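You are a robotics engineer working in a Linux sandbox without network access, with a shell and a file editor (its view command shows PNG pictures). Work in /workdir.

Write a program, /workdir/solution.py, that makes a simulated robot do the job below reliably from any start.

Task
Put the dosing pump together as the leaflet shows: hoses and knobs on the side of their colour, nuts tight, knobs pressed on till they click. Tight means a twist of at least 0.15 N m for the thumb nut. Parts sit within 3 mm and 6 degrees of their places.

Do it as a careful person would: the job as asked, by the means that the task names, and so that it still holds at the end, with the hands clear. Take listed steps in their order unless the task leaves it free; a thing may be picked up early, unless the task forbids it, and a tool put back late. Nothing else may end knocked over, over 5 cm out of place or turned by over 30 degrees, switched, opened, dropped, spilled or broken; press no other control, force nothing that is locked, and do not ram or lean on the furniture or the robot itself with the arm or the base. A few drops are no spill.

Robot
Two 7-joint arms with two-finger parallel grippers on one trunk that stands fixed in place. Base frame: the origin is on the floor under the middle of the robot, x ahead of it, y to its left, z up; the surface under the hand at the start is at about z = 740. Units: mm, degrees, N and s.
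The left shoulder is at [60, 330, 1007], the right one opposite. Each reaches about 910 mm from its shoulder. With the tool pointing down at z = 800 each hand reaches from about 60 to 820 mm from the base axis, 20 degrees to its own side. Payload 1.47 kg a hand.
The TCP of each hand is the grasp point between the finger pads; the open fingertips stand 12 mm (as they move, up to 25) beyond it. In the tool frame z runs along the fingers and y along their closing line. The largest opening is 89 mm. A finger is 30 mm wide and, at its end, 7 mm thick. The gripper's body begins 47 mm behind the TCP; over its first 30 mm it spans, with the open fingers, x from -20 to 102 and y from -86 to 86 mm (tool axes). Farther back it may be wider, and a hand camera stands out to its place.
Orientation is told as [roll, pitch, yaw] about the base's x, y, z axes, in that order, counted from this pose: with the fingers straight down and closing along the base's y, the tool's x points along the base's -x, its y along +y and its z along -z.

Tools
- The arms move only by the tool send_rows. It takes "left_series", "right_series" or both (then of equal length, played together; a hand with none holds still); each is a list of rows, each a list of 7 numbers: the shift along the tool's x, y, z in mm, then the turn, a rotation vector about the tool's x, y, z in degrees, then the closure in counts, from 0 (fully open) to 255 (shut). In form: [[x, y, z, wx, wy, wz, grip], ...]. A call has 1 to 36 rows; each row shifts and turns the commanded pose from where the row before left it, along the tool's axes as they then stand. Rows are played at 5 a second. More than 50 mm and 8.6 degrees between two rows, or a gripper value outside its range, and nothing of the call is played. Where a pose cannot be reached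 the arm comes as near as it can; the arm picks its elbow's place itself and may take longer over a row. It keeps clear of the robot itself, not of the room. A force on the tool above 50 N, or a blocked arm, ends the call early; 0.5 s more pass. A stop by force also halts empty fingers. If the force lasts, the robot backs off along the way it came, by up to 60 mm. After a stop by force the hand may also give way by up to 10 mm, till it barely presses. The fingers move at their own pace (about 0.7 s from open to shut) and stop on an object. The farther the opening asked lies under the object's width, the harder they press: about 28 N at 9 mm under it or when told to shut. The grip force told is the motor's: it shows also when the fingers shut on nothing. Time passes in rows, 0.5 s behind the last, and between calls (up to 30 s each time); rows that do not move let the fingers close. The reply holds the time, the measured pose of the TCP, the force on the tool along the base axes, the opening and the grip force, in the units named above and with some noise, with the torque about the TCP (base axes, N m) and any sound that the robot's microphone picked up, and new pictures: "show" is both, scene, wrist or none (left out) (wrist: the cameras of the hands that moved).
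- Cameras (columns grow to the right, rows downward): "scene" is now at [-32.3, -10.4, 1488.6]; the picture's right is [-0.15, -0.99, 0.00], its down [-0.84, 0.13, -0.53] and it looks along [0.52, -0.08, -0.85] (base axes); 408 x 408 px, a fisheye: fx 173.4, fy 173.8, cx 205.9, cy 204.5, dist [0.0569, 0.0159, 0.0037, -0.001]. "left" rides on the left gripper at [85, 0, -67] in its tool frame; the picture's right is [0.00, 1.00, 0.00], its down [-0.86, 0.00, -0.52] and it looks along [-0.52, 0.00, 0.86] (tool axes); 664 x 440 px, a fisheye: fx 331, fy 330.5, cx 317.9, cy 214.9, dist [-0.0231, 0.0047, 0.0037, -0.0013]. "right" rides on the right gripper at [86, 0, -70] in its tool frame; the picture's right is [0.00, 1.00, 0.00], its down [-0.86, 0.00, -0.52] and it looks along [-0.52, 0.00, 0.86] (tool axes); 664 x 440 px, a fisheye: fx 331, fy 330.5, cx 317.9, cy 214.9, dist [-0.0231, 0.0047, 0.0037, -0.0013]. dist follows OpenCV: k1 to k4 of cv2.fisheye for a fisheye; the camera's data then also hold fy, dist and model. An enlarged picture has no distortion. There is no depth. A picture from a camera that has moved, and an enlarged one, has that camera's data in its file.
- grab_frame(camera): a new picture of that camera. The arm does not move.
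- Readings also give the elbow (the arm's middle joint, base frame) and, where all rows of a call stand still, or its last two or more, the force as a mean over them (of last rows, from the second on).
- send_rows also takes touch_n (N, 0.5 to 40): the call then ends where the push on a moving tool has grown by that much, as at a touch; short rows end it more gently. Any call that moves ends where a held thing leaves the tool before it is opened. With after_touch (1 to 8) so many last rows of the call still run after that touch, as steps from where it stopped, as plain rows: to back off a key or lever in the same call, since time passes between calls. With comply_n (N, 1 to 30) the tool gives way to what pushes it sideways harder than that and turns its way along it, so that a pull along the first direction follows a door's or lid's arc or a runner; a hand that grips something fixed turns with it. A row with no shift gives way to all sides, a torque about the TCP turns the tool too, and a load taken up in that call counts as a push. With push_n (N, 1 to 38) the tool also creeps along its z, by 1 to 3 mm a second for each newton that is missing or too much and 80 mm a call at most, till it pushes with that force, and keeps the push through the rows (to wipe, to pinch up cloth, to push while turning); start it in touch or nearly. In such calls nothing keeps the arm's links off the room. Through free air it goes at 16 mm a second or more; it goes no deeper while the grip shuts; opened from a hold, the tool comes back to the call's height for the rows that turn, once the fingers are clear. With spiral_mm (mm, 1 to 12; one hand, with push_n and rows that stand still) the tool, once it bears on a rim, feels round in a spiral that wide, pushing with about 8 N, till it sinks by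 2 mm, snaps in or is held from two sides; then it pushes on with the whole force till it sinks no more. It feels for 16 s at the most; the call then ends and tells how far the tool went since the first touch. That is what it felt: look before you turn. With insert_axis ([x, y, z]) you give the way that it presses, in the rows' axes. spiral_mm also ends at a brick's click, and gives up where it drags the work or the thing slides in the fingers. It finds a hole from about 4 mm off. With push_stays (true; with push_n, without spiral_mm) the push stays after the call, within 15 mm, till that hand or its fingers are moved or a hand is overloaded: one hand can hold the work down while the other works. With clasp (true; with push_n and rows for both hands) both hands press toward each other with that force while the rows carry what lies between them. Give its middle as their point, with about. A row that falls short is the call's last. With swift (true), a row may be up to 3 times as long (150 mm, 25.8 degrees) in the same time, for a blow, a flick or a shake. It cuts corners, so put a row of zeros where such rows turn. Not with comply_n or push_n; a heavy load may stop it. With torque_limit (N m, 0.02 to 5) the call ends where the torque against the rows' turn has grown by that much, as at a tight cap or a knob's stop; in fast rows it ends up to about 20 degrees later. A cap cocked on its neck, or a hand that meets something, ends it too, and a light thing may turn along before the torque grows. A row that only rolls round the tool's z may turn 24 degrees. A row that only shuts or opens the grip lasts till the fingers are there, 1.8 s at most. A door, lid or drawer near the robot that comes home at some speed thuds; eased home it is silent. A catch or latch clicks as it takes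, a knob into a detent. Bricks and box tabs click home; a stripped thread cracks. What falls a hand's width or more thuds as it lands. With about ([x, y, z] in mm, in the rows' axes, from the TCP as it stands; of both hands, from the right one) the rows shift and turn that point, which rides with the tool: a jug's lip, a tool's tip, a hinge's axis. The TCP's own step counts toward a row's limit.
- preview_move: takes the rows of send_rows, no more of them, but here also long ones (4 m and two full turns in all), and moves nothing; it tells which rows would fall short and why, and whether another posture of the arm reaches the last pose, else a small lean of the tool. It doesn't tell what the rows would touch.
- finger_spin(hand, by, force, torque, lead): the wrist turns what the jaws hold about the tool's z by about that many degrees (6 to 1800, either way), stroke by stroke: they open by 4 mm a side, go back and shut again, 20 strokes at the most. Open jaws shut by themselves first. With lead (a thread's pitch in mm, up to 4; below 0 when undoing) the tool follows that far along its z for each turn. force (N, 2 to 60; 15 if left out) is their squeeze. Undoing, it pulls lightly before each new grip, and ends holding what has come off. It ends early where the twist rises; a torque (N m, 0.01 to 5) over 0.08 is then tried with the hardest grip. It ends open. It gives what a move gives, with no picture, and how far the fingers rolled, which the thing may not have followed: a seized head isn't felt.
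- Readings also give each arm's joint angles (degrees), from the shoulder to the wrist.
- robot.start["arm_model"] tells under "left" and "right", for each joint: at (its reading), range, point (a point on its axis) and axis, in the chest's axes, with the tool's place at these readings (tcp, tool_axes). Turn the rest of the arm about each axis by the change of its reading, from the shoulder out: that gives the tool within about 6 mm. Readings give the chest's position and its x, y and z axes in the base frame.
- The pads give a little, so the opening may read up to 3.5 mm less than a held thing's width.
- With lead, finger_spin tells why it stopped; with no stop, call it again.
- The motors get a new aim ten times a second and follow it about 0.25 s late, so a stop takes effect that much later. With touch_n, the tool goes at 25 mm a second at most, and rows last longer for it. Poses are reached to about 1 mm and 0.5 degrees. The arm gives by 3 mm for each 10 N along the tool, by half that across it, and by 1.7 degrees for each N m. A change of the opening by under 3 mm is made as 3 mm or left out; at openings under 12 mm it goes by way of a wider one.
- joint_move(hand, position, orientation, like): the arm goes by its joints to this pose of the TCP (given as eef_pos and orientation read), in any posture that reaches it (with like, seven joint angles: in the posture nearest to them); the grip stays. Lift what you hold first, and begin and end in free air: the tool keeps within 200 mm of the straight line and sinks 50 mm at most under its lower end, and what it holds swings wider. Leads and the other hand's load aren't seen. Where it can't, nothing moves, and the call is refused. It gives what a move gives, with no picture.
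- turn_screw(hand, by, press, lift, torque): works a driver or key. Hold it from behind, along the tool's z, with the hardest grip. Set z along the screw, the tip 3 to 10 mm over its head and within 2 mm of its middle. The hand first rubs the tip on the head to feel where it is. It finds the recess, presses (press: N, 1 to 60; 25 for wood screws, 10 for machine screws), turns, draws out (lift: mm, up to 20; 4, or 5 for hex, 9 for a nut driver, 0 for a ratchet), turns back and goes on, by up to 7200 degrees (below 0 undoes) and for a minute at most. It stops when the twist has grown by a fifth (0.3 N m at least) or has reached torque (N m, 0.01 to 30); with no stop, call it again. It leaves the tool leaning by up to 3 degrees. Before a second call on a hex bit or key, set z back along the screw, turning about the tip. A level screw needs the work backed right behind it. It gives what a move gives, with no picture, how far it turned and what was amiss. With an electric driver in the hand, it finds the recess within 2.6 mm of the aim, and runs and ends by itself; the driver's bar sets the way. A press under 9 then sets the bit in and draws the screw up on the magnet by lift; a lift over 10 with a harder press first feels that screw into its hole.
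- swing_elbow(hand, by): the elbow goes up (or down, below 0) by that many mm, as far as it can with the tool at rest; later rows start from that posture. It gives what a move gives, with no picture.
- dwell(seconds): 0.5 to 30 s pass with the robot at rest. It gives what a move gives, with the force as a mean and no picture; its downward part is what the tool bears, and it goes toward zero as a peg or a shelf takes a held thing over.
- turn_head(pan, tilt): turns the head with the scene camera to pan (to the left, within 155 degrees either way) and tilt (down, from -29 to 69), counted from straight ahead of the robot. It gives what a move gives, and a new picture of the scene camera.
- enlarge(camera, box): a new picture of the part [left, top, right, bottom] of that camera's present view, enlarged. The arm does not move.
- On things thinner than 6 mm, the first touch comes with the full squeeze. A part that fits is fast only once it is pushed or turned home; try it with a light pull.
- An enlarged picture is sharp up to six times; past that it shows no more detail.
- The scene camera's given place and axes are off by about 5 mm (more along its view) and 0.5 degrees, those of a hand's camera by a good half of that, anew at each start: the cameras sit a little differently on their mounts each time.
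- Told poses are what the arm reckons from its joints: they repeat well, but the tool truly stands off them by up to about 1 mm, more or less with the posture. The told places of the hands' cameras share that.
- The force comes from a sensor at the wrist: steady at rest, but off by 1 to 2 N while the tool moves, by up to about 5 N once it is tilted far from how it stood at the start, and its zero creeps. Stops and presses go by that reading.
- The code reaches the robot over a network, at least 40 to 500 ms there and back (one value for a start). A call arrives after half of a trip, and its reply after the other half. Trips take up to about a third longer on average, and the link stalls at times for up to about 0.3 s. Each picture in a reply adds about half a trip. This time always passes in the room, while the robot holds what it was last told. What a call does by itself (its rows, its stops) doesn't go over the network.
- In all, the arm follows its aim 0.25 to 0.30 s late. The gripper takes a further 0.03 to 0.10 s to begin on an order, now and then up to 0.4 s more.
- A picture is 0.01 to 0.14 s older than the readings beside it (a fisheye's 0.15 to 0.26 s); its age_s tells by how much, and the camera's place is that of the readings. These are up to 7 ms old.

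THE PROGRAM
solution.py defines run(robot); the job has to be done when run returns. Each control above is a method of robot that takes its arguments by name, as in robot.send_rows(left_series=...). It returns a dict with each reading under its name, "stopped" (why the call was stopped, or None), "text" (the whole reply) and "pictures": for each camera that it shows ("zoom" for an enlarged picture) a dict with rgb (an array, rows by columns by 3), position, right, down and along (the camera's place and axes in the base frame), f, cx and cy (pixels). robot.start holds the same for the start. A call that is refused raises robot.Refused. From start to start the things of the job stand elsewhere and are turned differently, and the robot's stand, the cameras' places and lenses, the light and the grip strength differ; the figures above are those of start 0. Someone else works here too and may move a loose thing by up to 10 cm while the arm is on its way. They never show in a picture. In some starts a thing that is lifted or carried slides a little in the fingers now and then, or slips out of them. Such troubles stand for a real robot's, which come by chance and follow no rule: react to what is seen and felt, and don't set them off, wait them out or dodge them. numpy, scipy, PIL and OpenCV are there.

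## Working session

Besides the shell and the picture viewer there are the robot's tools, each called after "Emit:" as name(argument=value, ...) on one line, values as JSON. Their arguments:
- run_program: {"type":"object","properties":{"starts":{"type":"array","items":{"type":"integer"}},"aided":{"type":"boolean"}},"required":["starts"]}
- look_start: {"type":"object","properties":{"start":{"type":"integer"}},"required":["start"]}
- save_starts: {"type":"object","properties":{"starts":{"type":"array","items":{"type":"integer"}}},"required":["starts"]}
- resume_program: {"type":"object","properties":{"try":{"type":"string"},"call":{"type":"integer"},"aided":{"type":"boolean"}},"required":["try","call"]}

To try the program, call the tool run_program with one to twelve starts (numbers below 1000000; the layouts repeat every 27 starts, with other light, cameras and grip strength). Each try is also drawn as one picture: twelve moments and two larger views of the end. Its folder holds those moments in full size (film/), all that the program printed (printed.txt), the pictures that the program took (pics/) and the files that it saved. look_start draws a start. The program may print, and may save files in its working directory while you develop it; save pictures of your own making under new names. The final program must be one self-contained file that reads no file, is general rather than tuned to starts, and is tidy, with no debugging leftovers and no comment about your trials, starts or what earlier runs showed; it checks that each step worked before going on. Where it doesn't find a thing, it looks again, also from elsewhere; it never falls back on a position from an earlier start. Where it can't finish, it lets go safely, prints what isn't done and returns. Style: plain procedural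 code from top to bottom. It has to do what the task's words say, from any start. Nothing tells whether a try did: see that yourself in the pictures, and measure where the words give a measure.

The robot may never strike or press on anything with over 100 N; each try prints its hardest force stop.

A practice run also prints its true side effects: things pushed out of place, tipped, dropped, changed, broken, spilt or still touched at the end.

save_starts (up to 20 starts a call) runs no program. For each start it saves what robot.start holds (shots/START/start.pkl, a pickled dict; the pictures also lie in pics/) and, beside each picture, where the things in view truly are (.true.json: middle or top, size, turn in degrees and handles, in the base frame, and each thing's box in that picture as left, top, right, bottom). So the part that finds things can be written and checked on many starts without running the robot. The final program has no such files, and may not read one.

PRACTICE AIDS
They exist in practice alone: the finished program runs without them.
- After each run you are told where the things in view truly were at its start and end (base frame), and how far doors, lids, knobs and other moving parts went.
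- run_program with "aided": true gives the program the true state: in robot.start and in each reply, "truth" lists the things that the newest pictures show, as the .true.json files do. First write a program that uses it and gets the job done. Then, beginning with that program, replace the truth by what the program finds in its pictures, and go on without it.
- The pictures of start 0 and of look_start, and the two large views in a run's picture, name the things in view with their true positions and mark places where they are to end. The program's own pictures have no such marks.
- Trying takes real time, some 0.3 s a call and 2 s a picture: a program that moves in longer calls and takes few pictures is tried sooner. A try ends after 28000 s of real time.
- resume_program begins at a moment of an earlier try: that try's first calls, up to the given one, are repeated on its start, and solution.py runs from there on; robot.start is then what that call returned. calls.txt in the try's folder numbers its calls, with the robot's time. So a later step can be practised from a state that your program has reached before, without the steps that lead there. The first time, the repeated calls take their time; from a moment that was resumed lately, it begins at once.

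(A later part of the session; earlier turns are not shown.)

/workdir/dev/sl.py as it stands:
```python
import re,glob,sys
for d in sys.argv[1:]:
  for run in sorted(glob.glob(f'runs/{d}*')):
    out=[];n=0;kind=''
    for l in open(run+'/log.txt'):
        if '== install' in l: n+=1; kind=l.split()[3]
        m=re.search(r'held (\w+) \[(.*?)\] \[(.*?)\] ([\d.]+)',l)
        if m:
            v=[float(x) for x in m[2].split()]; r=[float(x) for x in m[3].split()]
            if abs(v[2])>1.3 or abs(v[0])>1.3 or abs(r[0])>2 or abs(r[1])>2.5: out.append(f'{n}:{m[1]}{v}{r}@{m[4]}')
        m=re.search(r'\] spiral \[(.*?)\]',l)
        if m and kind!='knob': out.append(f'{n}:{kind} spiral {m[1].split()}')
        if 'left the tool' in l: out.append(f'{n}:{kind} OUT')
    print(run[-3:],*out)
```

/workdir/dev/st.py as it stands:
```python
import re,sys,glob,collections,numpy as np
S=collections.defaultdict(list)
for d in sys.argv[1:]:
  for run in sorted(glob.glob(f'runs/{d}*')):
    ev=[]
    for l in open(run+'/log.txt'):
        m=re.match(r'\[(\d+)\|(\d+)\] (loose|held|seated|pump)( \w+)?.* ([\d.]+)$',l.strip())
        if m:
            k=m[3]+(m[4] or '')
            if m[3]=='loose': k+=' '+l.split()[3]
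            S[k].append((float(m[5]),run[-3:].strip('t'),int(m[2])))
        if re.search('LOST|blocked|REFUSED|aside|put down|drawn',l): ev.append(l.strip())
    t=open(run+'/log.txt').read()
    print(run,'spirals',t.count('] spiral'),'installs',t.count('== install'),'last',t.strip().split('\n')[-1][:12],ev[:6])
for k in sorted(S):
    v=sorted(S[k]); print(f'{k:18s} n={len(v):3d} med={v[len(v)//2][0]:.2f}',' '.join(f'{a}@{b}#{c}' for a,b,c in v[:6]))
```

Emit:
run_program(starts=[27,56,58,59,60,63,64,65,67,68,70,71], aided=true)

```text
start 27: the program ran to its end; ended at 1064 s after 503 calls; force stops 0; side effects: none; picture: runs/025_start27/film.png
truly, at the start (base frame, mm): dosing pump middle [592.0, 54.0, 792.0], turned -157.0 degrees; pump rotor middle [527.0, 258.0, 756.0], turned -84.0 degrees; pump roller middle [500.0, 321.0, 753.0], turned -84.0 degrees; pump roller middle [550.0, 326.0, 753.0], turned -84.0 degrees; yellow pump hose middle [642.0, 285.0, 755.0], turned -84.0 degrees; pump cover middle [633.0, 399.0, 765.0], turned -84.0 degrees; pump rotor middle [515.0, -150.0, 756.0], turned -90.0 degrees; pump roller middle [495.0, -215.0, 753.0], turned -90.0 degrees; pump roller middle [545.0, -215.0, 753.0], turned -90.0 degrees; blue pump hose middle [632.0, -165.0, 755.0], turned -90.0 degrees; pump cover middle [635.0, -280.0, 765.0], turned -90.0 degrees; thumb nut middle [500.0, 371.0, 750.0], turned -84.0 degrees; yellow speed knob middle [530.0, 424.0, 753.0], turned -84.0 degrees; thumb nut middle [500.0, -265.0, 750.0], turned -90.0 degrees; blue speed knob middle [535.0, -315.0, 753.0], turned -90.0 degrees; brown detergent tray middle [584.0, 339.0, 746.0], turned -84.0 degrees
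truly, at the end (base frame, mm): dosing pump middle [591.0, 53.0, 792.0], turned -157.0 degrees; pump rotor middle [658.0, 48.0, 804.0], turned 24.0 degrees; pump roller middle [671.0, 54.0, 804.0], turned -82.0 degrees; pump roller middle [646.0, 42.0, 804.0], turned 119.0 degrees; yellow pump hose middle [654.0, 60.0, 803.0], turned -157.0 degrees; pump cover middle [659.0, 44.0, 813.0], turned -160.0 degrees; pump rotor middle [547.0, 3.0, 804.0], turned -158.0 degrees; pump roller middle [560.0, 8.0, 804.0], turned -89.0 degrees; pump roller middle [535.0, -2.0, 804.0], turned -88.0 degrees; blue pump hose middle [543.0, 14.0, 803.0], turned -157.0 degrees; pump cover middle [550.0, -2.0, 813.0], turned -158.0 degrees; thumb nut middle [658.0, 48.0, 840.0], turned -111.0 degrees; yellow speed knob middle [592.0, 121.0, 801.0], turned -121.0 degrees; thumb nut middle [547.0, 2.0, 840.0], turned -87.0 degrees; blue speed knob middle [542.0, 100.0, 801.0], turned -68.0 degrees; spray rose middle [540.0, -555.0, 754.0], turned -90.0 degrees
The pump is put together.

start 56: the program ran to its end; ended at 1019 s after 484 calls; force stops 0; side effects: none; picture: runs/025_start56/film.png
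truly, at the start (base frame, mm): dosing pump middle [596.0, -93.0, 792.0], turned -10.0 degrees; pump rotor middle [578.0, 116.0, 756.0], turned -85.0 degrees; pump roller middle [553.0, 179.0, 753.0], turned -85.0 degrees; pump roller middle [603.0, 183.0, 753.0], turned -85.0 degrees; yellow pump hose middle [694.0, 141.0, 755.0], turned -85.0 degrees; pump cover middle [687.0, 255.0, 765.0], turned -85.0 degrees; pump rotor middle [565.0, -300.0, 756.0], turned -90.0 degrees; pump roller middle [545.0, -365.0, 753.0], turned -90.0 degrees; pump roller middle [595.0, -365.0, 753.0], turned -90.0 degrees; blue pump hose middle [682.0, -315.0, 755.0], turned -90.0 degrees; pump cover middle [685.0, -430.0, 765.0], turned -90.0 degrees; thumb nut middle [554.0, 229.0, 750.0], turned -85.0 degrees; yellow speed knob middle [584.0, 282.0, 753.0], turned -85.0 degrees; thumb nut middle [550.0, -415.0, 750.0], turned -90.0 degrees; blue speed knob middle [585.0, -465.0, 753.0], turned -90.0 degrees; brown detergent tray middle [637.0, 196.0, 746.0], turned -85.0 degrees
truly, at the end (base frame, mm): dosing pump middle [596.0, -92.0, 792.0], turned -10.0 degrees; pump rotor middle [542.0, -52.0, 804.0], turned -10.0 degrees; pump roller middle [556.0, -55.0, 804.0], turned -77.0 degrees; pump roller middle [529.0, -50.0, 804.0], turned -76.0 degrees; yellow pump hose middle [540.0, -64.0, 803.0], turned -10.0 degrees; pump cover middle [542.0, -47.0, 813.0], turned -10.0 degrees; pump rotor middle [660.0, -73.0, 804.0], turned 170.0 degrees; pump roller middle [674.0, -75.0, 804.0], turned -100.0 degrees; pump roller middle [646.0, -71.0, 804.0], turned -100.0 degrees; blue pump hose middle [658.0, -86.0, 803.0], turned -10.0 degrees; pump cover middle [662.0, -68.0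, 813.0], turned -11.0 degrees; thumb nut middle [542.0, -52.0, 840.0], turned -114.0 degrees; yellow speed knob middle [558.0, -148.0, 801.0], turned -113.0 degrees; thumb nut middle [660.0, -73.0, 840.0], turned -96.0 degrees; blue speed knob middle [611.0, -158.0, 801.0], turned -80.0 degrees; spray rose middle [590.0, -705.0, 754.0], turned -90.0 degrees
The pump is put together.

start 58: the program ran to its end; ended at 1076 s after 498 calls; force stops 0; side effects: none; picture: runs/025_start58/film.png
truly, at the start (base frame, mm): dosing pump middle [540.0, -33.0, 792.0], turned 86.0 degrees; pump rotor middle [515.0, 170.0, 756.0], turned -90.0 degrees; pump roller middle [495.0, 235.0, 753.0], turned -90.0 degrees; pump roller middle [545.0, 235.0, 753.0], turned -90.0 degrees; yellow pump hose middle [632.0, 185.0, 755.0], turned -90.0 degrees; pump cover middle [635.0, 300.0, 765.0], turned -90.0 degrees; pump rotor middle [515.0, -250.0, 756.0], turned -90.0 degrees; pump roller middle [495.0, -315.0, 753.0], turned -90.0 degrees; pump roller middle [545.0, -315.0, 753.0], turned -90.0 degrees; blue pump hose middle [632.0, -265.0, 755.0], turned -90.0 degrees; pump cover middle [635.0, -380.0, 765.0], turned -90.0 degrees; thumb nut middle [500.0, 285.0, 750.0], turned -90.0 degrees; yellow speed knob middle [535.0, 335.0, 753.0], turned -90.0 degrees; thumb nut middle [500.0, -365.0, 750.0], turned -90.0 degrees; blue speed knob middle [535.0, -415.0, 753.0], turned -90.0 degrees; brown detergent tray middle [580.0, 245.0, 746.0], turned -90.0 degrees
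truly, at the end (base frame, mm): dosing pump middle [539.0, -32.0, 792.0], turned 86.0 degrees; pump rotor middle [506.0, -90.0, 804.0], turned -93.0 degrees; pump roller middle [506.0, -104.0, 804.0], turned -179.0 degrees; pump roller middle [513.0, 15.0, 804.0], turned -162.0 degrees; yellow pump hose middle [518.0, -91.0, 803.0], turned 86.0 degrees; pump cover middle [501.0, -89.0, 813.0], turned 86.0 degrees; pump rotor middle [514.0, 30.0, 804.0], turned -94.0 degrees; pump roller middle [515.0, 44.0, 804.0], turned -27.0 degrees; pump roller middle [507.0, -75.0, 804.0], turned -4.0 degrees; blue pump hose middle [526.0, 29.0, 803.0], turned 86.0 degrees; pump cover middle [509.0, 30.0, 813.0], turned 85.0 degrees; thumb nut middle [505.0, -90.0, 840.0], turned -147.0 degrees; yellow speed knob middle [599.0, -63.0, 801.0], turned -144.0 degrees; thumb nut middle [514.0, 30.0, 840.0], turned -88.0 degrees; blue speed knob middle [603.0, -10.0, 801.0], turned -64.0 degrees; spray rose middle [540.0, -655.0, 754.0], turned -90.0 degrees
The pump is put together.

start 59: the program ran to its end; ended at 976 s after 482 calls; force stops 0; side effects: none; picture: runs/025_start59/film.png
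truly, at the start (base frame, mm): dosing pump middle [544.0, -37.0, 792.0], turned -6.0 degrees; pump rotor middle [513.0, 230.0, 756.0], turned -92.0 degrees; pump roller middle [495.0, 295.0, 753.0], turned -92.0 degrees; pump roller middle [545.0, 294.0, 753.0], turned -92.0 degrees; yellow pump hose middle [630.0, 241.0, 755.0], turned -92.0 degrees; pump cover middle [637.0, 356.0, 765.0], turned -92.0 degrees; pump rotor middle [515.0, -200.0, 756.0], turned -90.0 degrees; pump roller middle [495.0, -265.0, 753.0], turned -90.0 degrees; pump roller middle [545.0, -265.0, 753.0], turned -90.0 degrees; blue pump hose middle [632.0, -215.0, 755.0], turned -90.0 degrees; pump cover middle [635.0, -330.0, 765.0], turned -90.0 degrees; thumb nut middle [501.0, 345.0, 750.0], turned -92.0 degrees; yellow speed knob middle [538.0, 394.0, 753.0], turned -92.0 degrees; thumb nut middle [500.0, -315.0, 750.0], turned -90.0 degrees; blue speed knob middle [535.0, -365.0, 753.0], turned -90.0 degrees; brown rinse aid tray middle [580.0, -275.0, 746.0], turned -90.0 degrees
truly, at the end (base frame, mm): dosing pump middle [544.0, -37.0, 792.0], turned -6.0 degrees; pump rotor middle [488.0, -1.0, 804.0], turned -6.0 degrees; pump roller middle [502.0, -3.0, 804.0], turned -98.0 degrees; pump roller middle [593.0, -12.0, 804.0], turned -98.0 degrees; yellow pump hose middle [487.0, -13.0, 803.0], turned -6.0 degrees; pump cover middle [608.0, -8.0, 813.0], turned -5.0 degrees; pump rotor middle [607.0, -13.0, 804.0], turned -6.0 degrees; pump roller middle [622.0, -15.0, 804.0], turned -96.0 degrees; pump roller middle [474.0, 1.0, 804.0], turned 125.0 degrees; blue pump hose middle [606.0, -26.0, 803.0], turned -6.0 degrees; pump cover middle [488.0, 5.0, 813.0], turned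 -4.0 degrees; thumb nut middle [607.0, -13.0, 840.0], turned -138.0 degrees; yellow speed knob middle [511.0, -95.0, 801.0], turned -132.0 degrees; thumb nut middle [488.0, -1.0, 840.0], turned -64.0 degrees; blue speed knob middle [565.0, -101.0, 801.0], turned -76.0 degrees; spray rose middle [540.0, -605.0, 754.0], turned -90.0 degrees
The pump is put together.

start 60: the program ran to its end; ended at 295 s after 216 calls; force stops 0; side effects: none; picture: runs/025_start60/film.png
truly, at the start (base frame, mm): dosing pump middle [574.0, -87.0, 792.0], turned -89.0 degrees; pump rotor middle [517.0, 128.0, 756.0], turned -89.0 degrees; pump roller middle [496.0, 192.0, 753.0], turned -89.0 degrees; pump roller middle [546.0, 193.0, 753.0], turned -89.0 degrees; yellow pump hose middle [634.0, 144.0, 755.0], turned -89.0 degrees; pump cover middle [635.0, 259.0, 765.0], turned -89.0 degrees; pump rotor middle [515.0, -300.0, 756.0], turned -90.0 degrees; pump roller middle [495.0, -365.0, 753.0], turned -90.0 degrees; pump roller middle [545.0, -365.0, 753.0], turned -90.0 degrees; blue pump hose middle [632.0, -315.0, 755.0], turned -90.0 degrees; pump cover middle [635.0, -430.0, 765.0], turned -90.0 degrees; thumb nut middle [501.0, 242.0, 750.0], turned -89.0 degrees; yellow speed knob middle [535.0, 293.0, 753.0], turned -89.0 degrees; thumb nut middle [500.0, -415.0, 750.0], turned -90.0 degrees; blue speed knob middle [535.0, -465.0, 753.0], turned -90.0 degrees; brown detergent tray middle [581.0, 203.0, 746.0], turned -89.0 degrees
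truly, at the end (base frame, mm): dosing pump middle [574.0, -87.0, 792.0], turned -89.0 degrees; pump rotor middle [603.0, -27.0, 804.0], turned -89.0 degrees; pump roller middle [528.0, 131.0, 753.0], turned -101.0 degrees; pump roller middle [546.0, 193.0, 753.0], turned -89.0 degrees; yellow pump hose middle [635.0, 146.0, 755.0], turned -91.0 degrees; pump cover middle [635.0, 259.0, 765.0], turned -89.0 degrees; pump rotor middle [605.0, -147.0, 804.0], turned 91.0 degrees; pump roller middle [664.0, 34.0, 747.0], turned 142.0 degrees; pump roller middle [603.0, -13.0, 804.0], turned 0.0 degrees; blue pump hose middle [632.0, -315.0, 755.0], turned -90.0 degrees; pump cover middle [635.0, -430.0, 765.0], turned -90.0 degrees; thumb nut middle [501.0, 242.0, 750.0], turned -89.0 degrees; yellow speed knob middle [535.0, 293.0, 753.0], turned -89.0 degrees; thumb nut middle [500.0, -415.0, 750.0], turned -90.0 degrees; blue speed knob middle [535.0, -465.0, 753.0], turned -90.0 degrees; brown rinse aid tray middle [580.0, -375.0, 746.0], turned -90.0 degrees
Stopped: a roller would not go to its seat. Not fitted: roller, roller, roller, hose, hose, cover, cover, nut, nut, knob, knob

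start 63: the program ran to its end; ended at 1123 s after 473 calls; force stops 0; side effects: none; picture: runs/025_start63/film.png
truly, at the start (base frame, mm): dosing pump middle [612.0, -92.0, 792.0], turned -41.0 degrees; pump rotor middle [615.0, 120.0, 756.0], turned -90.0 degrees; pump roller middle [595.0, 185.0, 753.0], turned -90.0 degrees; pump roller middle [645.0, 185.0, 753.0], turned -90.0 degrees; yellow pump hose middle [732.0, 135.0, 755.0], turned -90.0 degrees; pump cover middle [735.0, 250.0, 765.0], turned -90.0 degrees; pump rotor middle [615.0, -300.0, 756.0], turned -90.0 degrees; pump roller middle [595.0, -365.0, 753.0], turned -90.0 degrees; pump roller middle [645.0, -365.0, 753.0], turned -90.0 degrees; blue pump hose middle [732.0, -315.0, 755.0], turned -90.0 degrees; pump cover middle [735.0, -430.0, 765.0], turned -90.0 degrees; thumb nut middle [600.0, 235.0, 750.0], turned -90.0 degrees; yellow speed knob middle [635.0, 285.0, 753.0], turned -90.0 degrees; thumb nut middle [600.0, -415.0, 750.0], turned -90.0 degrees; blue speed knob middle [635.0, -465.0, 753.0], turned -90.0 degrees; brown detergent tray middle [680.0, 195.0, 746.0], turned -90.0 degrees
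truly, at the end (base frame, mm): dosing pump middle [612.0, -91.0, 792.0], turned -41.0 degrees; pump rotor middle [586.0, -29.0, 804.0], turned -42.0 degrees; pump roller middle [596.0, -39.0, 804.0], turned -108.0 degrees; pump roller middle [576.0, -20.0, 804.0], turned -109.0 degrees; yellow pump hose middle [578.0, -39.0, 803.0], turned -41.0 degrees; pump cover middle [589.0, -26.0, 813.0], turned -40.0 degrees; pump rotor middle [677.0, -107.0, 804.0], turned -40.0 degrees; pump roller middle [667.0, -98.0, 804.0], turned 68.0 degrees; pump roller middle [688.0, -116.0, 804.0], turned -130.0 degrees; blue pump hose middle [669.0, -117.0, 803.0], turned -41.0 degrees; pump cover middle [680.0, -103.0, 813.0], turned -41.0 degrees; thumb nut middle [586.0, -29.0, 840.0], turned -127.0 degrees; yellow speed knob middle [551.0, -121.0, 801.0], turned -151.0 degrees; thumb nut middle [677.0, -107.0, 840.0], turned -90.0 degrees; blue speed knob middle [592.0, -156.0, 801.0], turned -70.0 degrees; spray rose middle [640.0, -705.0, 754.0], turned -90.0 degrees
The pump is put together.

start 64: the program ran to its end; ended at 958 s after 494 calls; force stops 0; side effects: none; picture: runs/025_start64/film.png
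truly, at the start (base frame, mm): dosing pump middle [571.0, -89.0, 792.0], turned -180.0 degrees; pump rotor middle [570.0, 120.0, 756.0], turned -90.0 degrees; pump roller middle [551.0, 185.0, 753.0], turned -90.0 degrees; pump roller middle [601.0, 185.0, 753.0], turned -90.0 degrees; yellow pump hose middle [688.0, 134.0, 755.0], turned -90.0 degrees; pump cover middle [691.0, 249.0, 765.0], turned -90.0 degrees; pump rotor middle [565.0, -300.0, 756.0], turned -90.0 degrees; pump roller middle [545.0, -365.0, 753.0], turned -90.0 degrees; pump roller middle [595.0, -365.0, 753.0], turned -90.0 degrees; blue pump hose middle [682.0, -315.0, 755.0], turned -90.0 degrees; pump cover middle [685.0, -430.0, 765.0], turned -90.0 degrees; thumb nut middle [556.0, 235.0, 750.0], turned -90.0 degrees; yellow speed knob middle [592.0, 285.0, 753.0], turned -90.0 degrees; thumb nut middle [550.0, -415.0, 750.0], turned -90.0 degrees; blue speed knob middle [585.0, -465.0, 753.0], turned -90.0 degrees; brown detergent tray middle [636.0, 195.0, 746.0], turned -90.0 degrees
truly, at the end (base frame, mm): dosing pump middle [570.0, -89.0, 792.0], turned -180.0 degrees; pump rotor middle [510.0, -120.0, 804.0], turned 1.0 degrees; pump roller middle [525.0, -120.0, 804.0], turned -69.0 degrees; pump roller middle [497.0, -120.0, 804.0], turned 111.0 degrees; yellow pump hose middle [631.0, -107.0, 803.0], turned -180.0 degrees; pump cover middle [510.0, -125.0, 813.0], turned 179.0 degrees; pump rotor middle [630.0, -119.0, 804.0], turned -180.0 degrees; pump roller middle [644.0, -119.0, 804.0], turned -90.0 degrees; pump roller middle [617.0, -119.0, 804.0], turned -90.0 degrees; blue pump hose middle [511.0, -107.0, 803.0], turned -180.0 degrees; pump cover middle [630.0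, -123.0, 813.0], turned -180.0 degrees; thumb nut middle [510.0, -120.0, 840.0], turned -124.0 degrees; yellow speed knob middle [596.0, -27.0, 801.0], turned -130.0 degrees; thumb nut middle [630.0, -119.0, 840.0], turned -61.0 degrees; blue speed knob middle [542.0, -27.0, 801.0], turned -30.0 degrees; brown rinse aid tray middle [630.0, -375.0, 746.0], turned -90.0 degrees
The pump is put together.

start 65: the program ran to its end; ended at 979 s after 500 calls; force stops 0; side effects: none; picture: runs/025_start65/film.png
truly, at the start (base frame, mm): dosing pump middle [499.0, -37.0, 792.0], turned -164.0 degrees; pump rotor middle [529.0, 159.0, 756.0], turned -80.0 degrees; pump roller middle [497.0, 219.0, 753.0], turned -80.0 degrees; pump roller middle [547.0, 228.0, 753.0], turned -80.0 degrees; yellow pump hose middle [641.0, 195.0, 755.0], turned -80.0 degrees; pump cover middle [624.0, 308.0, 765.0], turned -80.0 degrees; pump rotor middle [527.0, -244.0, 756.0], turned -99.0 degrees; pump roller middle [497.0, -305.0, 753.0], turned -99.0 degrees; pump roller middle [547.0, -313.0, 753.0], turned -99.0 degrees; blue pump hose middle [641.0, -277.0, 755.0], turned -99.0 degrees; pump cover middle [625.0, -391.0, 765.0], turned -99.0 degrees; thumb nut middle [493.0, 269.0, 750.0], turned -80.0 degrees; yellow speed knob middle [519.0, 325.0, 753.0], turned -80.0 degrees; thumb nut middle [494.0, -355.0, 750.0], turned -99.0 degrees; blue speed knob middle [521.0, -410.0, 753.0], turned -99.0 degrees; brown rinse aid tray middle [580.0, -328.0, 746.0], turned -99.0 degrees
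truly, at the end (base frame, mm): dosing pump middle [499.0, -37.0, 792.0], turned -164.0 degrees; pump rotor middle [565.0, -49.0, 804.0], turned -164.0 degrees; pump roller middle [551.0, -53.0, 804.0], turned 116.0 degrees; pump roller middle [437.0, -86.0, 804.0], turned 137.0 degrees; yellow pump hose middle [561.0, -37.0, 803.0], turned -164.0 degrees; pump cover middle [451.0, -88.0, 813.0], turned -166.0 degrees; pump rotor middle [450.0, -82.0, 804.0], turned -164.0 degrees; pump roller middle [578.0, -45.0, 804.0], turned -83.0 degrees; pump roller middle [463.0, -78.0, 804.0], turned -83.0 degrees; blue pump hose middle [446.0, -70.0, 803.0], turned -164.0 degrees; pump cover middle [567.0, -54.0, 813.0], turned -163.0 degrees; thumb nut middle [565.0, -49.0, 840.0], turned -119.0 degrees; yellow speed knob middle [508.0, 30.0, 801.0], turned -103.0 degrees; thumb nut middle [449.0, -82.0, 840.0], turned -99.0 degrees; blue speed knob middle [456.0, 15.0, 801.0], turned -44.0 degrees; spray rose middle [540.0, -655.0, 754.0], turned -90.0 degrees
The pump is put together.

start 67: the program ran to its end; ended at 956 s after 474 calls; force stops 0; side effects: none; picture: runs/025_start67/film.png
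truly, at the start (base frame, mm): dosing pump middle [561.0, -56.0, 792.0], turned 166.0 degrees; pump rotor middle [515.0, 170.0, 756.0], turned -90.0 degrees; pump roller middle [495.0, 235.0, 753.0], turned -90.0 degrees; pump roller middle [545.0, 235.0, 753.0], turned -90.0 degrees; yellow pump hose middle [632.0, 185.0, 755.0], turned -90.0 degrees; pump cover middle [635.0, 300.0, 765.0], turned -90.0 degrees; pump rotor middle [524.0, -246.0, 756.0], turned -96.0 degrees; pump roller middle [497.0, -308.0, 753.0], turned -96.0 degrees; pump roller middle [547.0, -313.0, 753.0], turned -96.0 degrees; blue pump hose middle [639.0, -273.0, 755.0], turned -96.0 degrees; pump cover middle [630.0, -388.0, 765.0], turned -96.0 degrees; thumb nut middle [500.0, 285.0, 750.0], turned -90.0 degrees; yellow speed knob middle [535.0, 335.0, 753.0], turned -90.0 degrees; thumb nut middle [497.0, -358.0, 750.0], turned -96.0 degrees; blue speed knob middle [527.0, -412.0, 753.0], turned -96.0 degrees; brown detergent tray middle [580.0, 245.0, 746.0], turned -90.0 degrees
truly, at the end (base frame, mm): dosing pump middle [559.0, -57.0, 792.0], turned 166.0 degrees; pump rotor middle [609.0, -100.0, 804.0], turned 167.0 degrees; pump roller middle [508.0, -75.0, 804.0], turned -83.0 degrees; pump roller middle [480.0, -68.0, 804.0], turned -83.0 degrees; yellow pump hose middle [613.0, -88.0, 803.0], turned 166.0 degrees; pump cover middle [492.0, -76.0, 813.0], turned 166.0 degrees; pump rotor middle [493.0, -71.0, 804.0], turned 166.0 degrees; pump roller middle [623.0, -104.0, 804.0], turned -110.0 degrees; pump roller middle [596.0, -98.0, 804.0], turned 69.0 degrees; blue pump hose middle [497.0, -59.0, 803.0], turned 166.0 degrees; pump cover middle [608.0, -104.0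, 813.0], turned 163.0 degrees; thumb nut middle [493.0, -71.0, 840.0], turned -165.0 degrees; yellow speed knob middle [600.0, -3.0, 801.0], turned -89.0 degrees; thumb nut middle [610.0, -100.0, 840.0], turned -100.0 degrees; blue speed knob middle [547.0, 10.0, 801.0], turned -50.0 degrees; spray rose middle [540.0, -655.0, 754.0], turned -90.0 degrees
The pump is put together.

start 68: the program ran to its end; ended at 1006 s after 463 calls; force stops 0; side effects: none; picture: runs/025_start68/film.png
truly, at the start (base frame, mm): dosing pump middle [511.0, -89.0, 792.0], turned -19.0 degrees; pump rotor middle [515.0, 120.0, 756.0], turned -90.0 degrees; pump roller middle [495.0, 185.0, 753.0], turned -90.0 degrees; pump roller middle [545.0, 185.0, 753.0], turned -90.0 degrees; yellow pump hose middle [632.0, 135.0, 755.0], turned -90.0 degrees; pump cover middle [635.0, 250.0, 765.0], turned -90.0 degrees; pump rotor middle [527.0, -296.0, 756.0], turned -100.0 degrees; pump roller middle [496.0, -356.0, 753.0], turned -100.0 degrees; pump roller middle [546.0, -365.0, 753.0], turned -100.0 degrees; blue pump hose middle [640.0, -331.0, 755.0], turned -100.0 degrees; pump cover middle [623.0, -445.0, 765.0], turned -100.0 degrees; thumb nut middle [500.0, 235.0, 750.0], turned -90.0 degrees; yellow speed knob middle [535.0, 285.0, 753.0], turned -90.0 degrees; thumb nut middle [493.0, -407.0, 750.0], turned -100.0 degrees; blue speed knob middle [519.0, -462.0, 753.0], turned -100.0 degrees; brown rinse aid tray middle [578.0, -381.0, 746.0], turned -100.0 degrees
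truly, at the end (base frame, mm): dosing pump middle [510.0, -89.0, 792.0], turned -19.0 degrees; pump rotor middle [463.0, -41.0, 804.0], turned -19.0 degrees; pump roller middle [451.0, -37.0, 804.0], turned -30.0 degrees; pump roller middle [477.0, -46.0, 804.0], turned -88.0 degrees; yellow pump hose middle [459.0, -53.0, 803.0], turned -19.0 degrees; pump cover middle [578.0, -76.0, 813.0], turned -20.0 degrees; pump rotor middle [576.0, -81.0, 804.0], turned 164.0 degrees; pump roller middle [563.0, -77.0, 804.0], turned 56.0 degrees; pump roller middle [589.0, -85.0, 804.0], turned -121.0 degrees; blue pump hose middle [572.0, -93.0, 803.0], turned -19.0 degrees; pump cover middle [465.0, -37.0, 813.0], turned -19.0 degrees; thumb nut middle [576.0, -81.0, 840.0], turned -122.0 degrees; yellow speed knob middle [464.0, -139.0, 801.0], turned -116.0 degrees; thumb nut middle [463.0, -41.0, 840.0], turned -48.0 degrees; blue speed knob middle [515.0, -157.0, 801.0], turned -39.0 degrees; brown rinse aid tray middle [578.0, -381.0, 746.0], turned -100.0 degrees
The pump is put together.

start 70: the program ran to its end; ended at 1027 s after 490 calls; force stops 0; side effects: none; picture: runs/025_start70/film.png
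truly, at the start (base frame, mm): dosing pump middle [541.0, -14.0, 792.0], turned 161.0 degrees; pump rotor middle [525.0, 221.0, 756.0], turned -85.0 degrees; pump roller middle [500.0, 284.0, 753.0], turned -85.0 degrees; pump roller middle [550.0, 288.0, 753.0], turned -85.0 degrees; yellow pump hose middle [641.0, 245.0, 755.0], turned -85.0 degrees; pump cover middle [634.0, 360.0, 765.0], turned -85.0 degrees; pump rotor middle [533.0, -212.0, 756.0], turned -99.0 degrees; pump roller middle [503.0, -273.0, 753.0], turned -99.0 degrees; pump roller middle [552.0, -281.0, 753.0], turned -99.0 degrees; blue pump hose middle [646.0, -245.0, 755.0], turned -99.0 degrees; pump cover middle [631.0, -359.0, 765.0], turned -99.0 degrees; thumb nut middle [501.0, 334.0, 750.0], turned -85.0 degrees; yellow speed knob middle [532.0, 387.0, 753.0], turned -85.0 degrees; thumb nut middle [500.0, -323.0, 750.0], turned -99.0 degrees; blue speed knob middle [527.0, -378.0, 753.0], turned -99.0 degrees; brown rinse aid tray middle [585.0, -296.0, 746.0], turned -99.0 degrees
truly, at the end (base frame, mm): dosing pump middle [541.0, -14.0, 792.0], turned 161.0 degrees; pump rotor middle [475.0, -23.0, 804.0], turned -19.0 degrees; pump roller middle [488.0, -27.0, 804.0], turned -107.0 degrees; pump roller middle [574.0, -57.0, 804.0], turned -96.0 degrees; yellow pump hose middle [592.0, -50.0, 803.0], turned 162.0 degrees; pump cover middle [473.0, -28.0, 813.0], turned 161.0 degrees; pump rotor middle [588.0, -62.0, 804.0], turned 161.0 degrees; pump roller middle [601.0, -66.0, 804.0], turned -118.0 degrees; pump roller middle [462.0, -18.0, 804.0], turned 60.0 degrees; blue pump hose middle [478.0, -11.0, 803.0], turned 162.0 degrees; pump cover middle [586.0, -67.0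, 813.0], turned 163.0 degrees; thumb nut middle [474.0, -23.0, 840.0], turned -160.0 degrees; yellow speed knob middle [586.0, 36.0, 801.0], turned -95.0 degrees; thumb nut middle [588.0, -61.0, 840.0], turned -93.0 degrees; blue speed knob middle [535.0, 54.0, 801.0], turned -78.0 degrees; spray rose middle [540.0, -605.0, 754.0], turned -90.0 degrees
The pump is put together.

start 71: the program ran to its end; ended at 1176 s after 516 calls; force stops 0; side effects: none; picture: runs/025_start71/film.png
truly, at the start (base frame, mm): dosing pump middle [591.0, -80.0, 792.0], turned 16.0 degrees; pump rotor middle [565.0, 125.0, 756.0], turned -91.0 degrees; pump roller middle [546.0, 190.0, 753.0], turned -91.0 degrees; pump roller middle [596.0, 189.0, 753.0], turned -91.0 degrees; yellow pump hose middle [682.0, 137.0, 755.0], turned -91.0 degrees; pump cover middle [687.0, 252.0, 765.0], turned -91.0 degrees; pump rotor middle [559.0, -314.0, 756.0], turned -86.0 degrees; pump roller middle [543.0, -380.0, 753.0], turned -86.0 degrees; pump roller middle [593.0, -377.0, 753.0], turned -86.0 degrees; blue pump hose middle [677.0, -322.0, 755.0], turned -86.0 degrees; pump cover middle [687.0, -436.0, 765.0], turned -86.0 degrees; thumb nut middle [552.0, 240.0, 750.0], turned -91.0 degrees; yellow speed knob middle [588.0, 289.0, 753.0], turned -91.0 degrees; thumb nut middle [551.0, -429.0, 750.0], turned -86.0 degrees; blue speed knob middle [589.0, -477.0, 753.0], turned -86.0 degrees; brown detergent tray middle [631.0, 198.0, 746.0], turned -91.0 degrees
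truly, at the end (base frame, mm): dosing pump middle [589.0, -79.0, 792.0], turned 15.0 degrees; pump rotor middle [524.0, -66.0, 804.0], turned -165.0 degrees; pump roller middle [538.0, -62.0, 804.0], turned -154.0 degrees; pump roller middle [511.0, -70.0, 804.0], turned 125.0 degrees; yellow pump hose middle [527.0, -78.0, 803.0], turned 15.0 degrees; pump cover middle [522.0, -61.0, 813.0], turned 15.0 degrees; pump rotor middle [639.0, -35.0, 804.0], turned -168.0 degrees; pump roller middle [652.0, -32.0, 804.0], turned -74.0 degrees; pump roller middle [626.0, -37.0, 804.0], turned -73.0 degrees; blue pump hose middle [643.0, -46.0, 803.0], turned 15.0 degrees; pump cover middle [638.0, -29.0, 813.0], turned 15.0 degrees; thumb nut middle [524.0, -66.0, 840.0], turned -132.0 degrees; yellow speed knob middle [580.0, -146.0, 801.0], turned -136.0 degrees; thumb nut middle [639.0, -35.0, 840.0], turned -48.0 degrees; blue speed knob middle [632.0, -132.0, 801.0], turned -51.0 degrees; brown rinse aid tray middle [628.0, -385.0, 746.0], turned -86.0 degrees
The pump is put together.
```

```bash
cd /workdir; grep -A200 "FORCED" runs/025_start60/log.txt | cut -c1-150 | head -60; for s in 27 56 58 59 63 64 65 67 68 70 71; do echo == $s; grep -A7 "FORCED" runs/025_start$s/log.txt | grep -v "  >" | cut -c1-130; done
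```

```text
[162|107] FORCED DROP jump [604.  -5. 935.]
[165|109] LOST roller [604.  -4. 935.]
[168|112] found roller None [ 530. -157.  792.] 0 [0.82, 0.72, 0.71, 0.71, 0.88, 0.82, 0.67]
[168|112] == install roller yellow right [ 530. -157.  792.] 200 [0. 0. 0.] 29 0.36
[172|115] loose roller 5 [0.85 0.06 0.15] 0.0 0.08
[172|115] LOST roller [ 530. -157.  792.]
[175|118] found roller None [ 575. -193.  792.] 0 [0.71, 0.68]
[175|118] == install roller yellow right [ 575. -193.  792.] 200 [0. 0. 0.] 29 0.36
[178|121] loose roller 5 [-1.9   0.1   1.22] 0.1 0.28
[178|121] LOST roller [ 575. -193.  792.]
[181|124] found roller None [ 611. -195.  792.] 0 [0.4, 0.38, 0.66]
[181|124] == install roller yellow right [ 611. -195.  792.] 200 [0. 0. 0.] 29 0.36
[184|127] loose roller 5 [-2.96 -1.2   0.38] 0.0 0.22
[184|127] LOST roller [ 611. -195.  792.]
[189|130] found roller None [ 595. -195.  792.] 0 [0.39, 0.69, 0.36]
[189|130] == install roller yellow right [ 595. -195.  792.] 180 [0. 0. 0.] 29 0.37
[192|133] loose roller 5 [-1.52 -0.75 -1.33] 0.0 0.33
[192|133] LOST roller [ 595. -195.  792.]
[194|136] found roller None [ 574. -195.  792.] 0 [0.11, 0.39, 0.05]
[194|136] == install roller yellow right [ 574. -195.  792.] 160 [0. 0. 0.] 29 0.47
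[199|139] loose roller 5 [ 1.24 -1.86  0.86] -0.0 0.36
[199|139] LOST roller [ 574. -195.  792.]
[202|142] found roller None [ 572. -195.  792.] 0 [-0.22, 0.08, 0.05]
[202|142] == install roller yellow right [ 572. -195.  792.] 240 [0. 0. 0.] 29 0.55
[205|145] loose roller 5 [-3.3  -0.35  0.23] 0.0 0.13
[205|145] LOST roller [ 572. -195.  792.]
[208|148] found roller None [ 590. -195.  792.] 0 [-0.18, 0.11, 0.06]
[208|148] == install roller yellow right [ 590. -195.  792.] 220 [0. 0. 0.] 29 0.42
[211|151] loose roller 5 [-1.    0.91 -0.04] -0.0 0.1
[211|151] LOST roller [ 590. -195.  792.]
[214|154] found roller None [ 611. -195.  792.] 0 [-0.49, -0.21, 0.05]
[214|154] == install roller yellow right [ 611. -195.  792.] 160 [0. 0. 0.] 29 0.47
[217|157] loose roller 5 [ 2.92 -1.28  1.05] 0.0 0.25
[217|157] LOST roller [ 611. -195.  792.]
[220|160] found roller None [ 595. -195.  792.] 0 [0.11, -0.2, -0.24]
[220|160] == install roller yellow right [ 595. -195.  792.] 140 [0. 0. 0.] 29 0.64
[224|163] loose roller 5 [-0.12 -0.62 -0.03] 0.0 0.24
[224|163] LOST roller [ 595. -195.  792.]
[227|166] found roller None [ 595. -195.  792.] 0 [-0.19, -0.2]
[227|166] == install roller yellow right [ 595. -195.  792.] 260 [0. 0. 0.] 29 0.78
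[231|169] loose roller 5 [-2.8   0.01  0.2 ] 0.0 0.12
[231|169] LOST roller [ 595. -195.  792.]
[234|172] found roller None [ 574. -195.  792.] 0 [-1.1, -0.21, -0.25]
[234|172] == install roller yellow right [ 545. -365.  744.] 180 [0. 0. 0.] 29 0.36
[238|175] loose roller 5 [-0.41  0.18  0.  ] 0.0 0.99
[241|178] loose roller 1.5 [-0.21 -0.01  0.  ] 0.0 1.0
[245|180] grip 14.9 27.8 [ 0.7 -0.1  0.9] [-0.1 -0.1  0.2]
[245|181] held roller [-0.2  0.  -0.4] [-0.1  0. ] 0.97
[253|186] held roller [-0. -0.  0.] [-0.  0.] 0.85
[253|187] pump [-0.46 -0.5   0.1 ] [0.08 0.11 0.12] 0.8
[256|189] lined [-0.19  0.3  44.07]
[262|190] down [ 0.11  0.69 -0.23] [0.7 0.  1.1]
[267|196] pump [ 0.19 -0.2   0.07] [ 0.1   0.12 -0.07] 0.81
[267|197] seated roller 0 [ 0.   0.6 -0.2] 0.0 0.98
[267|197] == install roller blue right [ 574. -195.  792.] 120 [0. 0. 0.] 29 1.03
[273|201] loose roller 5 [-0.04 -0.66  2.68] 0.0 0.29
[273|201] LOST roller [ 574. -195.  792.]
[277|204] found roller None [ 655. -126.  740.] 0 [0.65, -0.51, -0.52]
[277|204] == install roller blue right [496. 193. 744.] 240 [0. 0. 0.] 29 1.41
[281|207] loose roller 5 [0.01 0.9  0.  ] 0.0 1.0
== 27
[106|63] FORCED DROP low [ 559. -157.  804.]
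[110|66] LOST rotor [ 558. -157.  935.]
[114|69] found rotor None [ 558. -156.  744.] 90 [0.97]
[114|69] == install rotor blue right [ 558. -156.  744.] 180 [0. 0. 0.] 32 0.51
[118|72] loose rotor 5 [0.37 0.24 0.  ] -1.0 0.94
[122|75] loose rotor 1.5 [-0.05  0.48  0.  ] 0.0 0.95
[127|77] grip 17.9 26.1 [-0.1 -0.1  0.2] [ 0.3 -0.2 -1.1]
[127|78] held rotor [-0.  -0.4 -0.1] [ 0.1 -0. ] 0.92
== 56
[98|54] FORCED DROP rise [ 565. -298.  936.]
[100|56] LOST rotor [ 565. -298.  936.]
[104|59] found rotor None [ 567. -298.  744.] 90 [1.0]
[104|59] == install rotor blue right [ 567. -298.  744.] 0 [  0.   0. 180.] 32 0.86
[109|62] loose rotor 5 [-1.05  0.59  0.  ] -0.1 0.94
[113|65] loose rotor 1.5 [0.35 0.31 0.  ] -0.2 0.94
[117|67] grip 18.0 28.1 [-0.2  0.4  0.4] [-0.4 -0.4  0.6]
== 58
[393|245] FORCED DROP rise [ 605. -264.  934.]
[395|247] LOST hose [ 606. -264.  935.]
[400|250] found hose blue [ 629. -262.  744.] -90 [1.0]
[400|250] == install hose blue right [ 629. -262.  744.] 0 [  0.   0. 180.] 26 1.19
[405|253] loose hose 5 [ 1.83 -1.6   0.  ] 0.2 0.96
[409|256] loose hose 1.5 [ 0.17 -0.51  0.  ] -0.0 0.96
[414|258] grip 12.0 27.7 [-0.7  0.1 -0.1] [0.1 0.  0.8]
== 59
[415|283] FORCED DROP rise [ 629. -331.  934.]
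[418|285] LOST cover [ 629. -331.  935.]
[421|288] found cover None [ 589. -316.  744.] -90 [1.3]
[421|288] == install cover yellow right [ 589. -316.  744.] 0 [  -0.   -0. -120.] 34 0.12
[425|291] loose cover 5 [0.74 0.29 0.  ] 3.2 0.84
[428|294] loose cover 1.5 [0.12 0.52 0.  ] -0.0 0.88
[432|296] grip 20.0 27.7 [-0.3  0.5 -0.5] [-0.3  0.  -0. ]
[432|297] held cover [ 0.  -0.  -0.2] [-0.5  0.5] 0.81
== 63
[147|74] FORCED DROP hover [585. -30. 889.]
[156|81] pump [0.99 0.95 0.02] [0.01 0.07 0.15] 0.86
[156|82] seated rotor 0 [-0.6 -0.2  0.2] -0.6 0.58
[156|82] == install rotor blue right [ 614. -299.  744.] 180 [  0.   0. 180.] 32 1.23
[167|87] loose rotor 5 [0.77 0.62 0.  ] 0.1 0.9
[172|90] loose rotor 1.5 [0.01 0.38 0.  ] -0.0 0.88
[177|92] grip 18.0 26.5 [-0.2  0.   0. ] [-0.4  0.2 -0.1]
[177|93] held rotor [ 0.3 -0.3 -0.3] [-0. -0.] 0.84
== 64
[454|329] FORCED DROP rise [ 549. -416.  935.]
[456|331] LOST nut [ 550. -416.  935.]
[459|334] found nut None [ 550. -416.  744.] 0 [1.0]
[459|334] == install nut yellow right [ 550. -416.  744.] 140 [ 0.  0. 40.] 38 0.05
[462|337] loose nut 5 [0.05 0.43 0.  ] 0.0 0.71
[466|340] loose nut 1.5 [ 0.21 -0.47  0.  ] 0.0 0.87
[470|342] grip 24.9 27.3 [-0.1  0.2  0.2] [-0.2  0.  -0.4]
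== 65
[351|241] FORCED DROP hover [438. -42. 861.]
[357|248] pump [-0.07  0.49 -0.01] [0.06 0.02 0.02] 0.88
[357|249] seated hose 0 [0.3 0.1 3.9] -0.6 0.61
[357|249] == install hose blue right [438. -43. 796.] 0 [0. 0. 0.] 26 0.09
[361|253] loose hose 5 [-2.77 -0.31 -0.15] 0.4 0.77
[364|256] loose hose 1.5 [-0.59  0.39  0.27] -0.9 0.86
[369|258] grip 12.1 27.4 [-0.2  1.8  0.8] [ 0.3 -0.7  0.4]
[369|259] held hose [-0.7 -0.7 -0.7] [-0.4 -0. ] 0.85
== 67
[378|267] FORCED DROP hover [ 610. -100.  888.]
[384|274] pump [0.16 0.37 0.29] [ 0.01  0.1  -0.03] 0.83
[384|275] seated cover 0 [ 0.2 -0.3  0.5] 0.0 0.84
[384|275] == install cover blue left [628. 302. 744.] 0 [  0.   0. -60.] 34 0.2
[392|280] loose cover 5 [2.04 1.95 0.  ] 0.0 0.9
[396|283] loose cover 1.5 [-0.58  0.35  0.  ] 0.0 0.96
[399|285] grip 19.8 28.0 [ 0.  -0.4 -0.1] [-0.5 -1.1 -0.5]
[399|286] held cover [ 1.  -0.7 -0.5] [1.2 1. ] 0.96
== 68
[529|338] FORCED DROP hover [465. -41. 885.]
[536|345] pump [-0.18  0.17 -0.08] [-0.15 -0.17  0.02] 0.8
[536|346] seated nut 5.7 [ 0.4 -0.2  5.8] 0.0 0.69
[605|351] spun [-0.9 -1.5 -1.7] [0.4 0.1 0.1]
[666|352] spun [-1.4 -1.1 -3.8] [0.5 0.2 0.1]
== 70
[960|445] FORCED DROP hover [585.  37. 846.]
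[968|452] pump [-0.14  0.22 -0.03] [ 0.02 -0.01 -0.03] 0.88
[968|453] seated knob 0.5 [-0.   0.3  0.5] 0.0 0.85
[976|456] pressed [ 0.2 -0.4 -1.4] [-0.9  0.3  0.9]
[977|457] == install knob blue right [ 526. -380.  744.] 140 [ 0.  0. 40.] 36 0.22
[985|462] loose knob 5 [ 0.1  -2.21  0.  ] 0.0 0.86
[989|465] loose knob 1.5 [-0.06  0.17  0.  ] 0.0 0.88
== 71
[421|241] FORCED DROP mid [ 606. -226.  935.]
[427|244] LOST hose [651. -75. 935.]
[431|247] found hose blue [ 595. -204.  740.] -84 [0.9]
[431|247] == install hose yellow left [656. 139. 744.] 0 [  0.   0. 180.] 26 0.86
[440|251] loose hose 5 [ 0.72 -1.84  0.  ] -1.2 0.99
[444|254] loose hose 1.5 [-0.42  0.11  0.  ] 0.0 0.96
[449|256] grip 12.2 28.3 [ 0.1 -0.1  0.2] [-0.2  0.3 -0.4]
```

```bash
cd /workdir; python dev/st.py 025 | cut -c1-330; python dev/sl.py 025
```

```text
runs/025_start27 spirals 3 installs 16 last [1058|500] p ['[85|49] LOST rotor [ 515. -150.  744.]', '[110|66] LOST rotor [ 558. -157.  935.]', '[193|121] == aside roller left [360.   0. 740.]', '[223|136] put down [-0.3 -0.   0. ]']
runs/025_start56 spirals 3 installs 15 last [1015|481] p ['[100|56] LOST rotor [ 565. -298.  936.]', '[486|322] == aside nut right [420. 130. 740.]', '[513|337] put down [-0.4  0.3  0.2]']
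runs/025_start58 spirals 2 installs 16 last [1071|495] p ['[103|55] LOST rotor [517. -70. 939.]', '[188|111] == aside roller left [360.   0. 740.]', '[217|126] put down [-1.3  0.2 -0.2]', '[395|247] LOST hose [ 606. -264.  935.]']
runs/025_start59 spirals 0 installs 15 last [972|479] pr ['[297|200] == aside hose left [300.   0. 740.]', '[328|216] put down [-0.2  0.2 -0.4]', '[418|285] LOST cover [ 629. -331.  935.]']
runs/025_start60 spirals 0 installs 16 last [293|215] fo ['[165|109] LOST roller [604.  -4. 935.]', '[172|115] LOST roller [ 530. -157.  792.]', '[178|121] LOST roller [ 575. -193.  792.]', '[184|127] LOST roller [ 611. -195.  792.]', '[192|133] LOST roller [ 595. -195.  792.]', '[199|139] LOST roller [ 574. -195.  792.]']
runs/025_start63 spirals 1 installs 15 last [1117|470] p ['[82|43] == aside rotor left [420. 130. 740.]', '[121|58] put down [-0.3  0.1 -0. ]', '[218|116] LOST roller [ 595. -365.  744.]']
runs/025_start64 spirals 4 installs 15 last [953|491] pr ['[456|331] LOST nut [ 550. -416.  935.]', '[839|413] == aside knob left [420. 130. 740.]', '[866|428] put down [-0.3 -0.3 -0.2]']
runs/025_start65 spirals 3 installs 16 last [975|497] pr ['[117|75] LOST rotor [ 526. -243.  744.]', '[157|104] == aside roller left [300. 130. 740.]', '[185|120] put down [-0.6 -0.6  0.2]']
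runs/025_start67 spirals 4 installs 14 last [951|471] pr ['[453|313] == aside nut right [360. 130. 740.]', '[481|329] put down [-0.1  0.5 -0.4]']
runs/025_start68 spirals 2 installs 14 last [1001|460] p ['[157|95] == aside roller left [300.   0. 740.]', '[184|110] put down [ 0.6 -0.1  0.2]']
runs/025_start70 spirals 2 installs 16 last [1021|487] p ['[76|46] == aside rotor right [360. 130. 740.]', '[108|60] put down [ 1.1 -0.4  0.1]', '[236|148] LOST roller [549. 288. 744.]', '[486|322] LOST cover [ 627. -359.  830.]']
runs/025_start71 spirals 5 installs 16 last [1170|513] p ['[167|94] == aside roller left [360.   0. 740.]', '[201|110] put down [-0.4 -0.6 -0.3]', '[394|225] LOST hose [ 649. -324.  744.]', '[427|244] LOST hose [651. -75. 935.]', '[474|273] == aside hose right [360.   0. 740.]', '[507|289] put down [1.  0.  0.5]']
held cover         n= 47 med=0.84 0.75@27#345 0.75@70#335 0.78@68#313 0.79@64#301 0.81@56#279 0.81@59#297
held hose          n= 49 med=0.90 0.65@71#284 0.73@63#239 0.75@56#231 0.75@70#273 0.75@71#262 0.75@71#306
held knob          n= 44 med=0.84 0.52@71#498 0.53@64#471 0.65@64#476 0.68@59#429 0.69@56#461 0.69@67#457
held nut           n= 46 med=0.83 0.62@56#349 0.72@65#367 0.73@67#341 0.74@64#327 0.76@56#390 0.76@59#390
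held roller        n= 97 med=0.88 0.46@63#213 0.47@68#154 0.47@70#166 0.51@56#126 0.51@68#206 0.56@27#179
held rotor         n= 52 med=0.85 0.68@71#83 0.74@70#72 0.74@70#104 0.75@27#110 0.75@59#57 0.75@59#84
loose cover 1.5    n= 24 med=0.95 0.83@59#278 0.88@59#294 0.9@64#298 0.92@64#270 0.92@67#260 0.93@56#303
loose cover 5      n= 24 med=0.93 0.84@59#291 0.85@56#300 0.85@64#267 0.88@64#295 0.9@59#318 0.9@67#280
loose hose 1.5     n= 28 med=0.95 0.01@71#225 0.78@71#281 0.85@65#234 0.86@65#256 0.9@59#252 0.92@63#231
loose hose 5       n= 28 med=0.98 0.77@65#253 0.9@59#222 0.94@71#278 0.96@58#253 0.97@59#249 0.97@71#232
loose knob 1.5     n= 23 med=0.80 0.74@63#447 0.76@59#426 0.76@71#490 0.77@56#458 0.78@27#478 0.78@63#416
loose knob 5       n= 23 med=0.81 0.75@59#423 0.75@63#413 0.75@64#465 0.78@27#475 0.78@56#455 0.79@71#456
loose nut 1.5      n= 25 med=0.88 0.79@65#364 0.79@68#331 0.81@71#419 0.82@65#405 0.82@71#378 0.84@64#380
loose nut 5        n= 25 med=0.76 0.67@71#416 0.69@64#321 0.71@59#384 0.71@64#337 0.71@65#361 0.73@67#318
loose roller 1.5   n= 54 med=1.00 0.0@63#116 0.0@70#148 0.02@60#210 0.89@65#155 0.93@59#128 0.93@65#129
loose roller 5     n= 65 med=0.99 0.08@60#115 0.1@60#151 0.12@60#169 0.13@60#145 0.22@60#127 0.24@60#163
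loose rotor 1.5    n= 31 med=0.94 0.09@65#75 0.17@27#49 0.85@70#69 0.86@70#52 0.87@64#76 0.87@68#49
loose rotor 5      n= 31 med=0.94 0.9@27#99 0.9@63#87 0.9@64#73 0.91@63#47 0.91@68#46 0.91@70#49
pump               n=336 med=0.82 0.57@64#389 0.63@67#388 0.67@63#386 0.67@70#407 0.68@64#399 0.69@56#312
seated cover       n= 22 med=0.84 0.75@27#334 0.79@59#313 0.79@64#317 0.81@27#361 0.81@56#295 0.81@65#357
seated hose        n= 23 med=0.98 0.61@65#249 0.79@65#276 0.81@67#253 0.92@59#271 0.95@56#242 0.95@58#275
seated knob        n= 22 med=0.81 0.67@65#494 0.75@59#445 0.77@27#497 0.78@58#492 0.78@63#467 0.78@64#456
seated nut         n= 44 med=0.75 0.6@65#437 0.61@71#411 0.63@27#440 0.64@67#371 0.65@59#419 0.67@64#413
seated roller      n= 45 med=0.98 0.59@56#163 0.61@63#224 0.65@27#244 0.66@71#218 0.7@59#147 0.7@67#200
seated rotor       n= 24 med=0.78 0.58@63#82 0.64@71#68 0.65@71#94 0.67@56#84 0.68@59#68 0.68@59#95
t27 3:rotor[0.1, 0.0, -3.9][-0.1, 0.0]@0.85 7:roller spiral ['1.27', '1.36', '-0.43'] 11:cover[-0.3, 0.0, 0.9][-0.9, 2.6]@0.86 11:cover spiral ['-0.21', '0.91', '7.94'] 11:cover spiral ['0.12', '0.9', '9.03'] 11:cover[-0.2, -0.0, 0.5][1.2, -4.6]@0.85
t56 12:nut spiral ['-0.6', '-0.22', '5.76']
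t58 1:rotor OUT 2:rotor spiral ['-0.42', '-0.48', '0.03'] 13:nut spiral ['-0.1', '0.52', '5.43']
t59 2:rotor[0.0, 0.0, -6.3][0.1, 0.0]@0.75 10:cover[0.3, -0.3, -0.2][1.3, -2.9]@0.82
t60
t63
t64 6:roller spiral ['-3.65', '0.31', '14.3'] 7:hose[-0.2, -0.0, -7.0][-0.2, 0.0]@0.83 9:cover spiral ['0.15', '1.22', '-0.1'] 13:nut spiral ['0.75', '-0.61', '5.59']
t65 9:hose spiral ['0.09', '-0.09', '-0.46'] 11:cover spiral ['-0.35', '1.07', '0.16'] 13:nut spiral ['-0.29', '-0.29', '5.01']
t67 2:rotor spiral ['0.4', '2.58', '-0.17'] 10:cover[-0.1, 0.3, 1.0][0.4, 4.9]@0.84 10:cover spiral ['-1.07', '0.75', '9.24'] 10:cover spiral ['1.01', '0.06', '2.87'] 11:nut spiral ['0.33', '0.53', '5.92']
t68 2:rotor[-0.1, 0.0, -5.6][0.1, -0.0]@0.78 6:roller spiral ['-0.48', '-1.93', '0.12'] 12:nut spiral ['0.15', '-0.08', '5.59'] 13:knob[-0.1, 0.1, 2.5][0.1, 0.0]@0.84
t70 7:roller spiral ['0.56', '0.51', '-0.42'] 11:cover OUT 14:nut spiral ['-0.24', '-0.01', '5.57']
t71 6:roller spiral ['-0.82', '1.12', '-0.29'] 10:hose spiral ['0.36', '0.59', '-0.'] 13:nut spiral ['-0.6', '1.05', '5.67'] 14:nut spiral ['-0.36', '0.07', '5.86']
```

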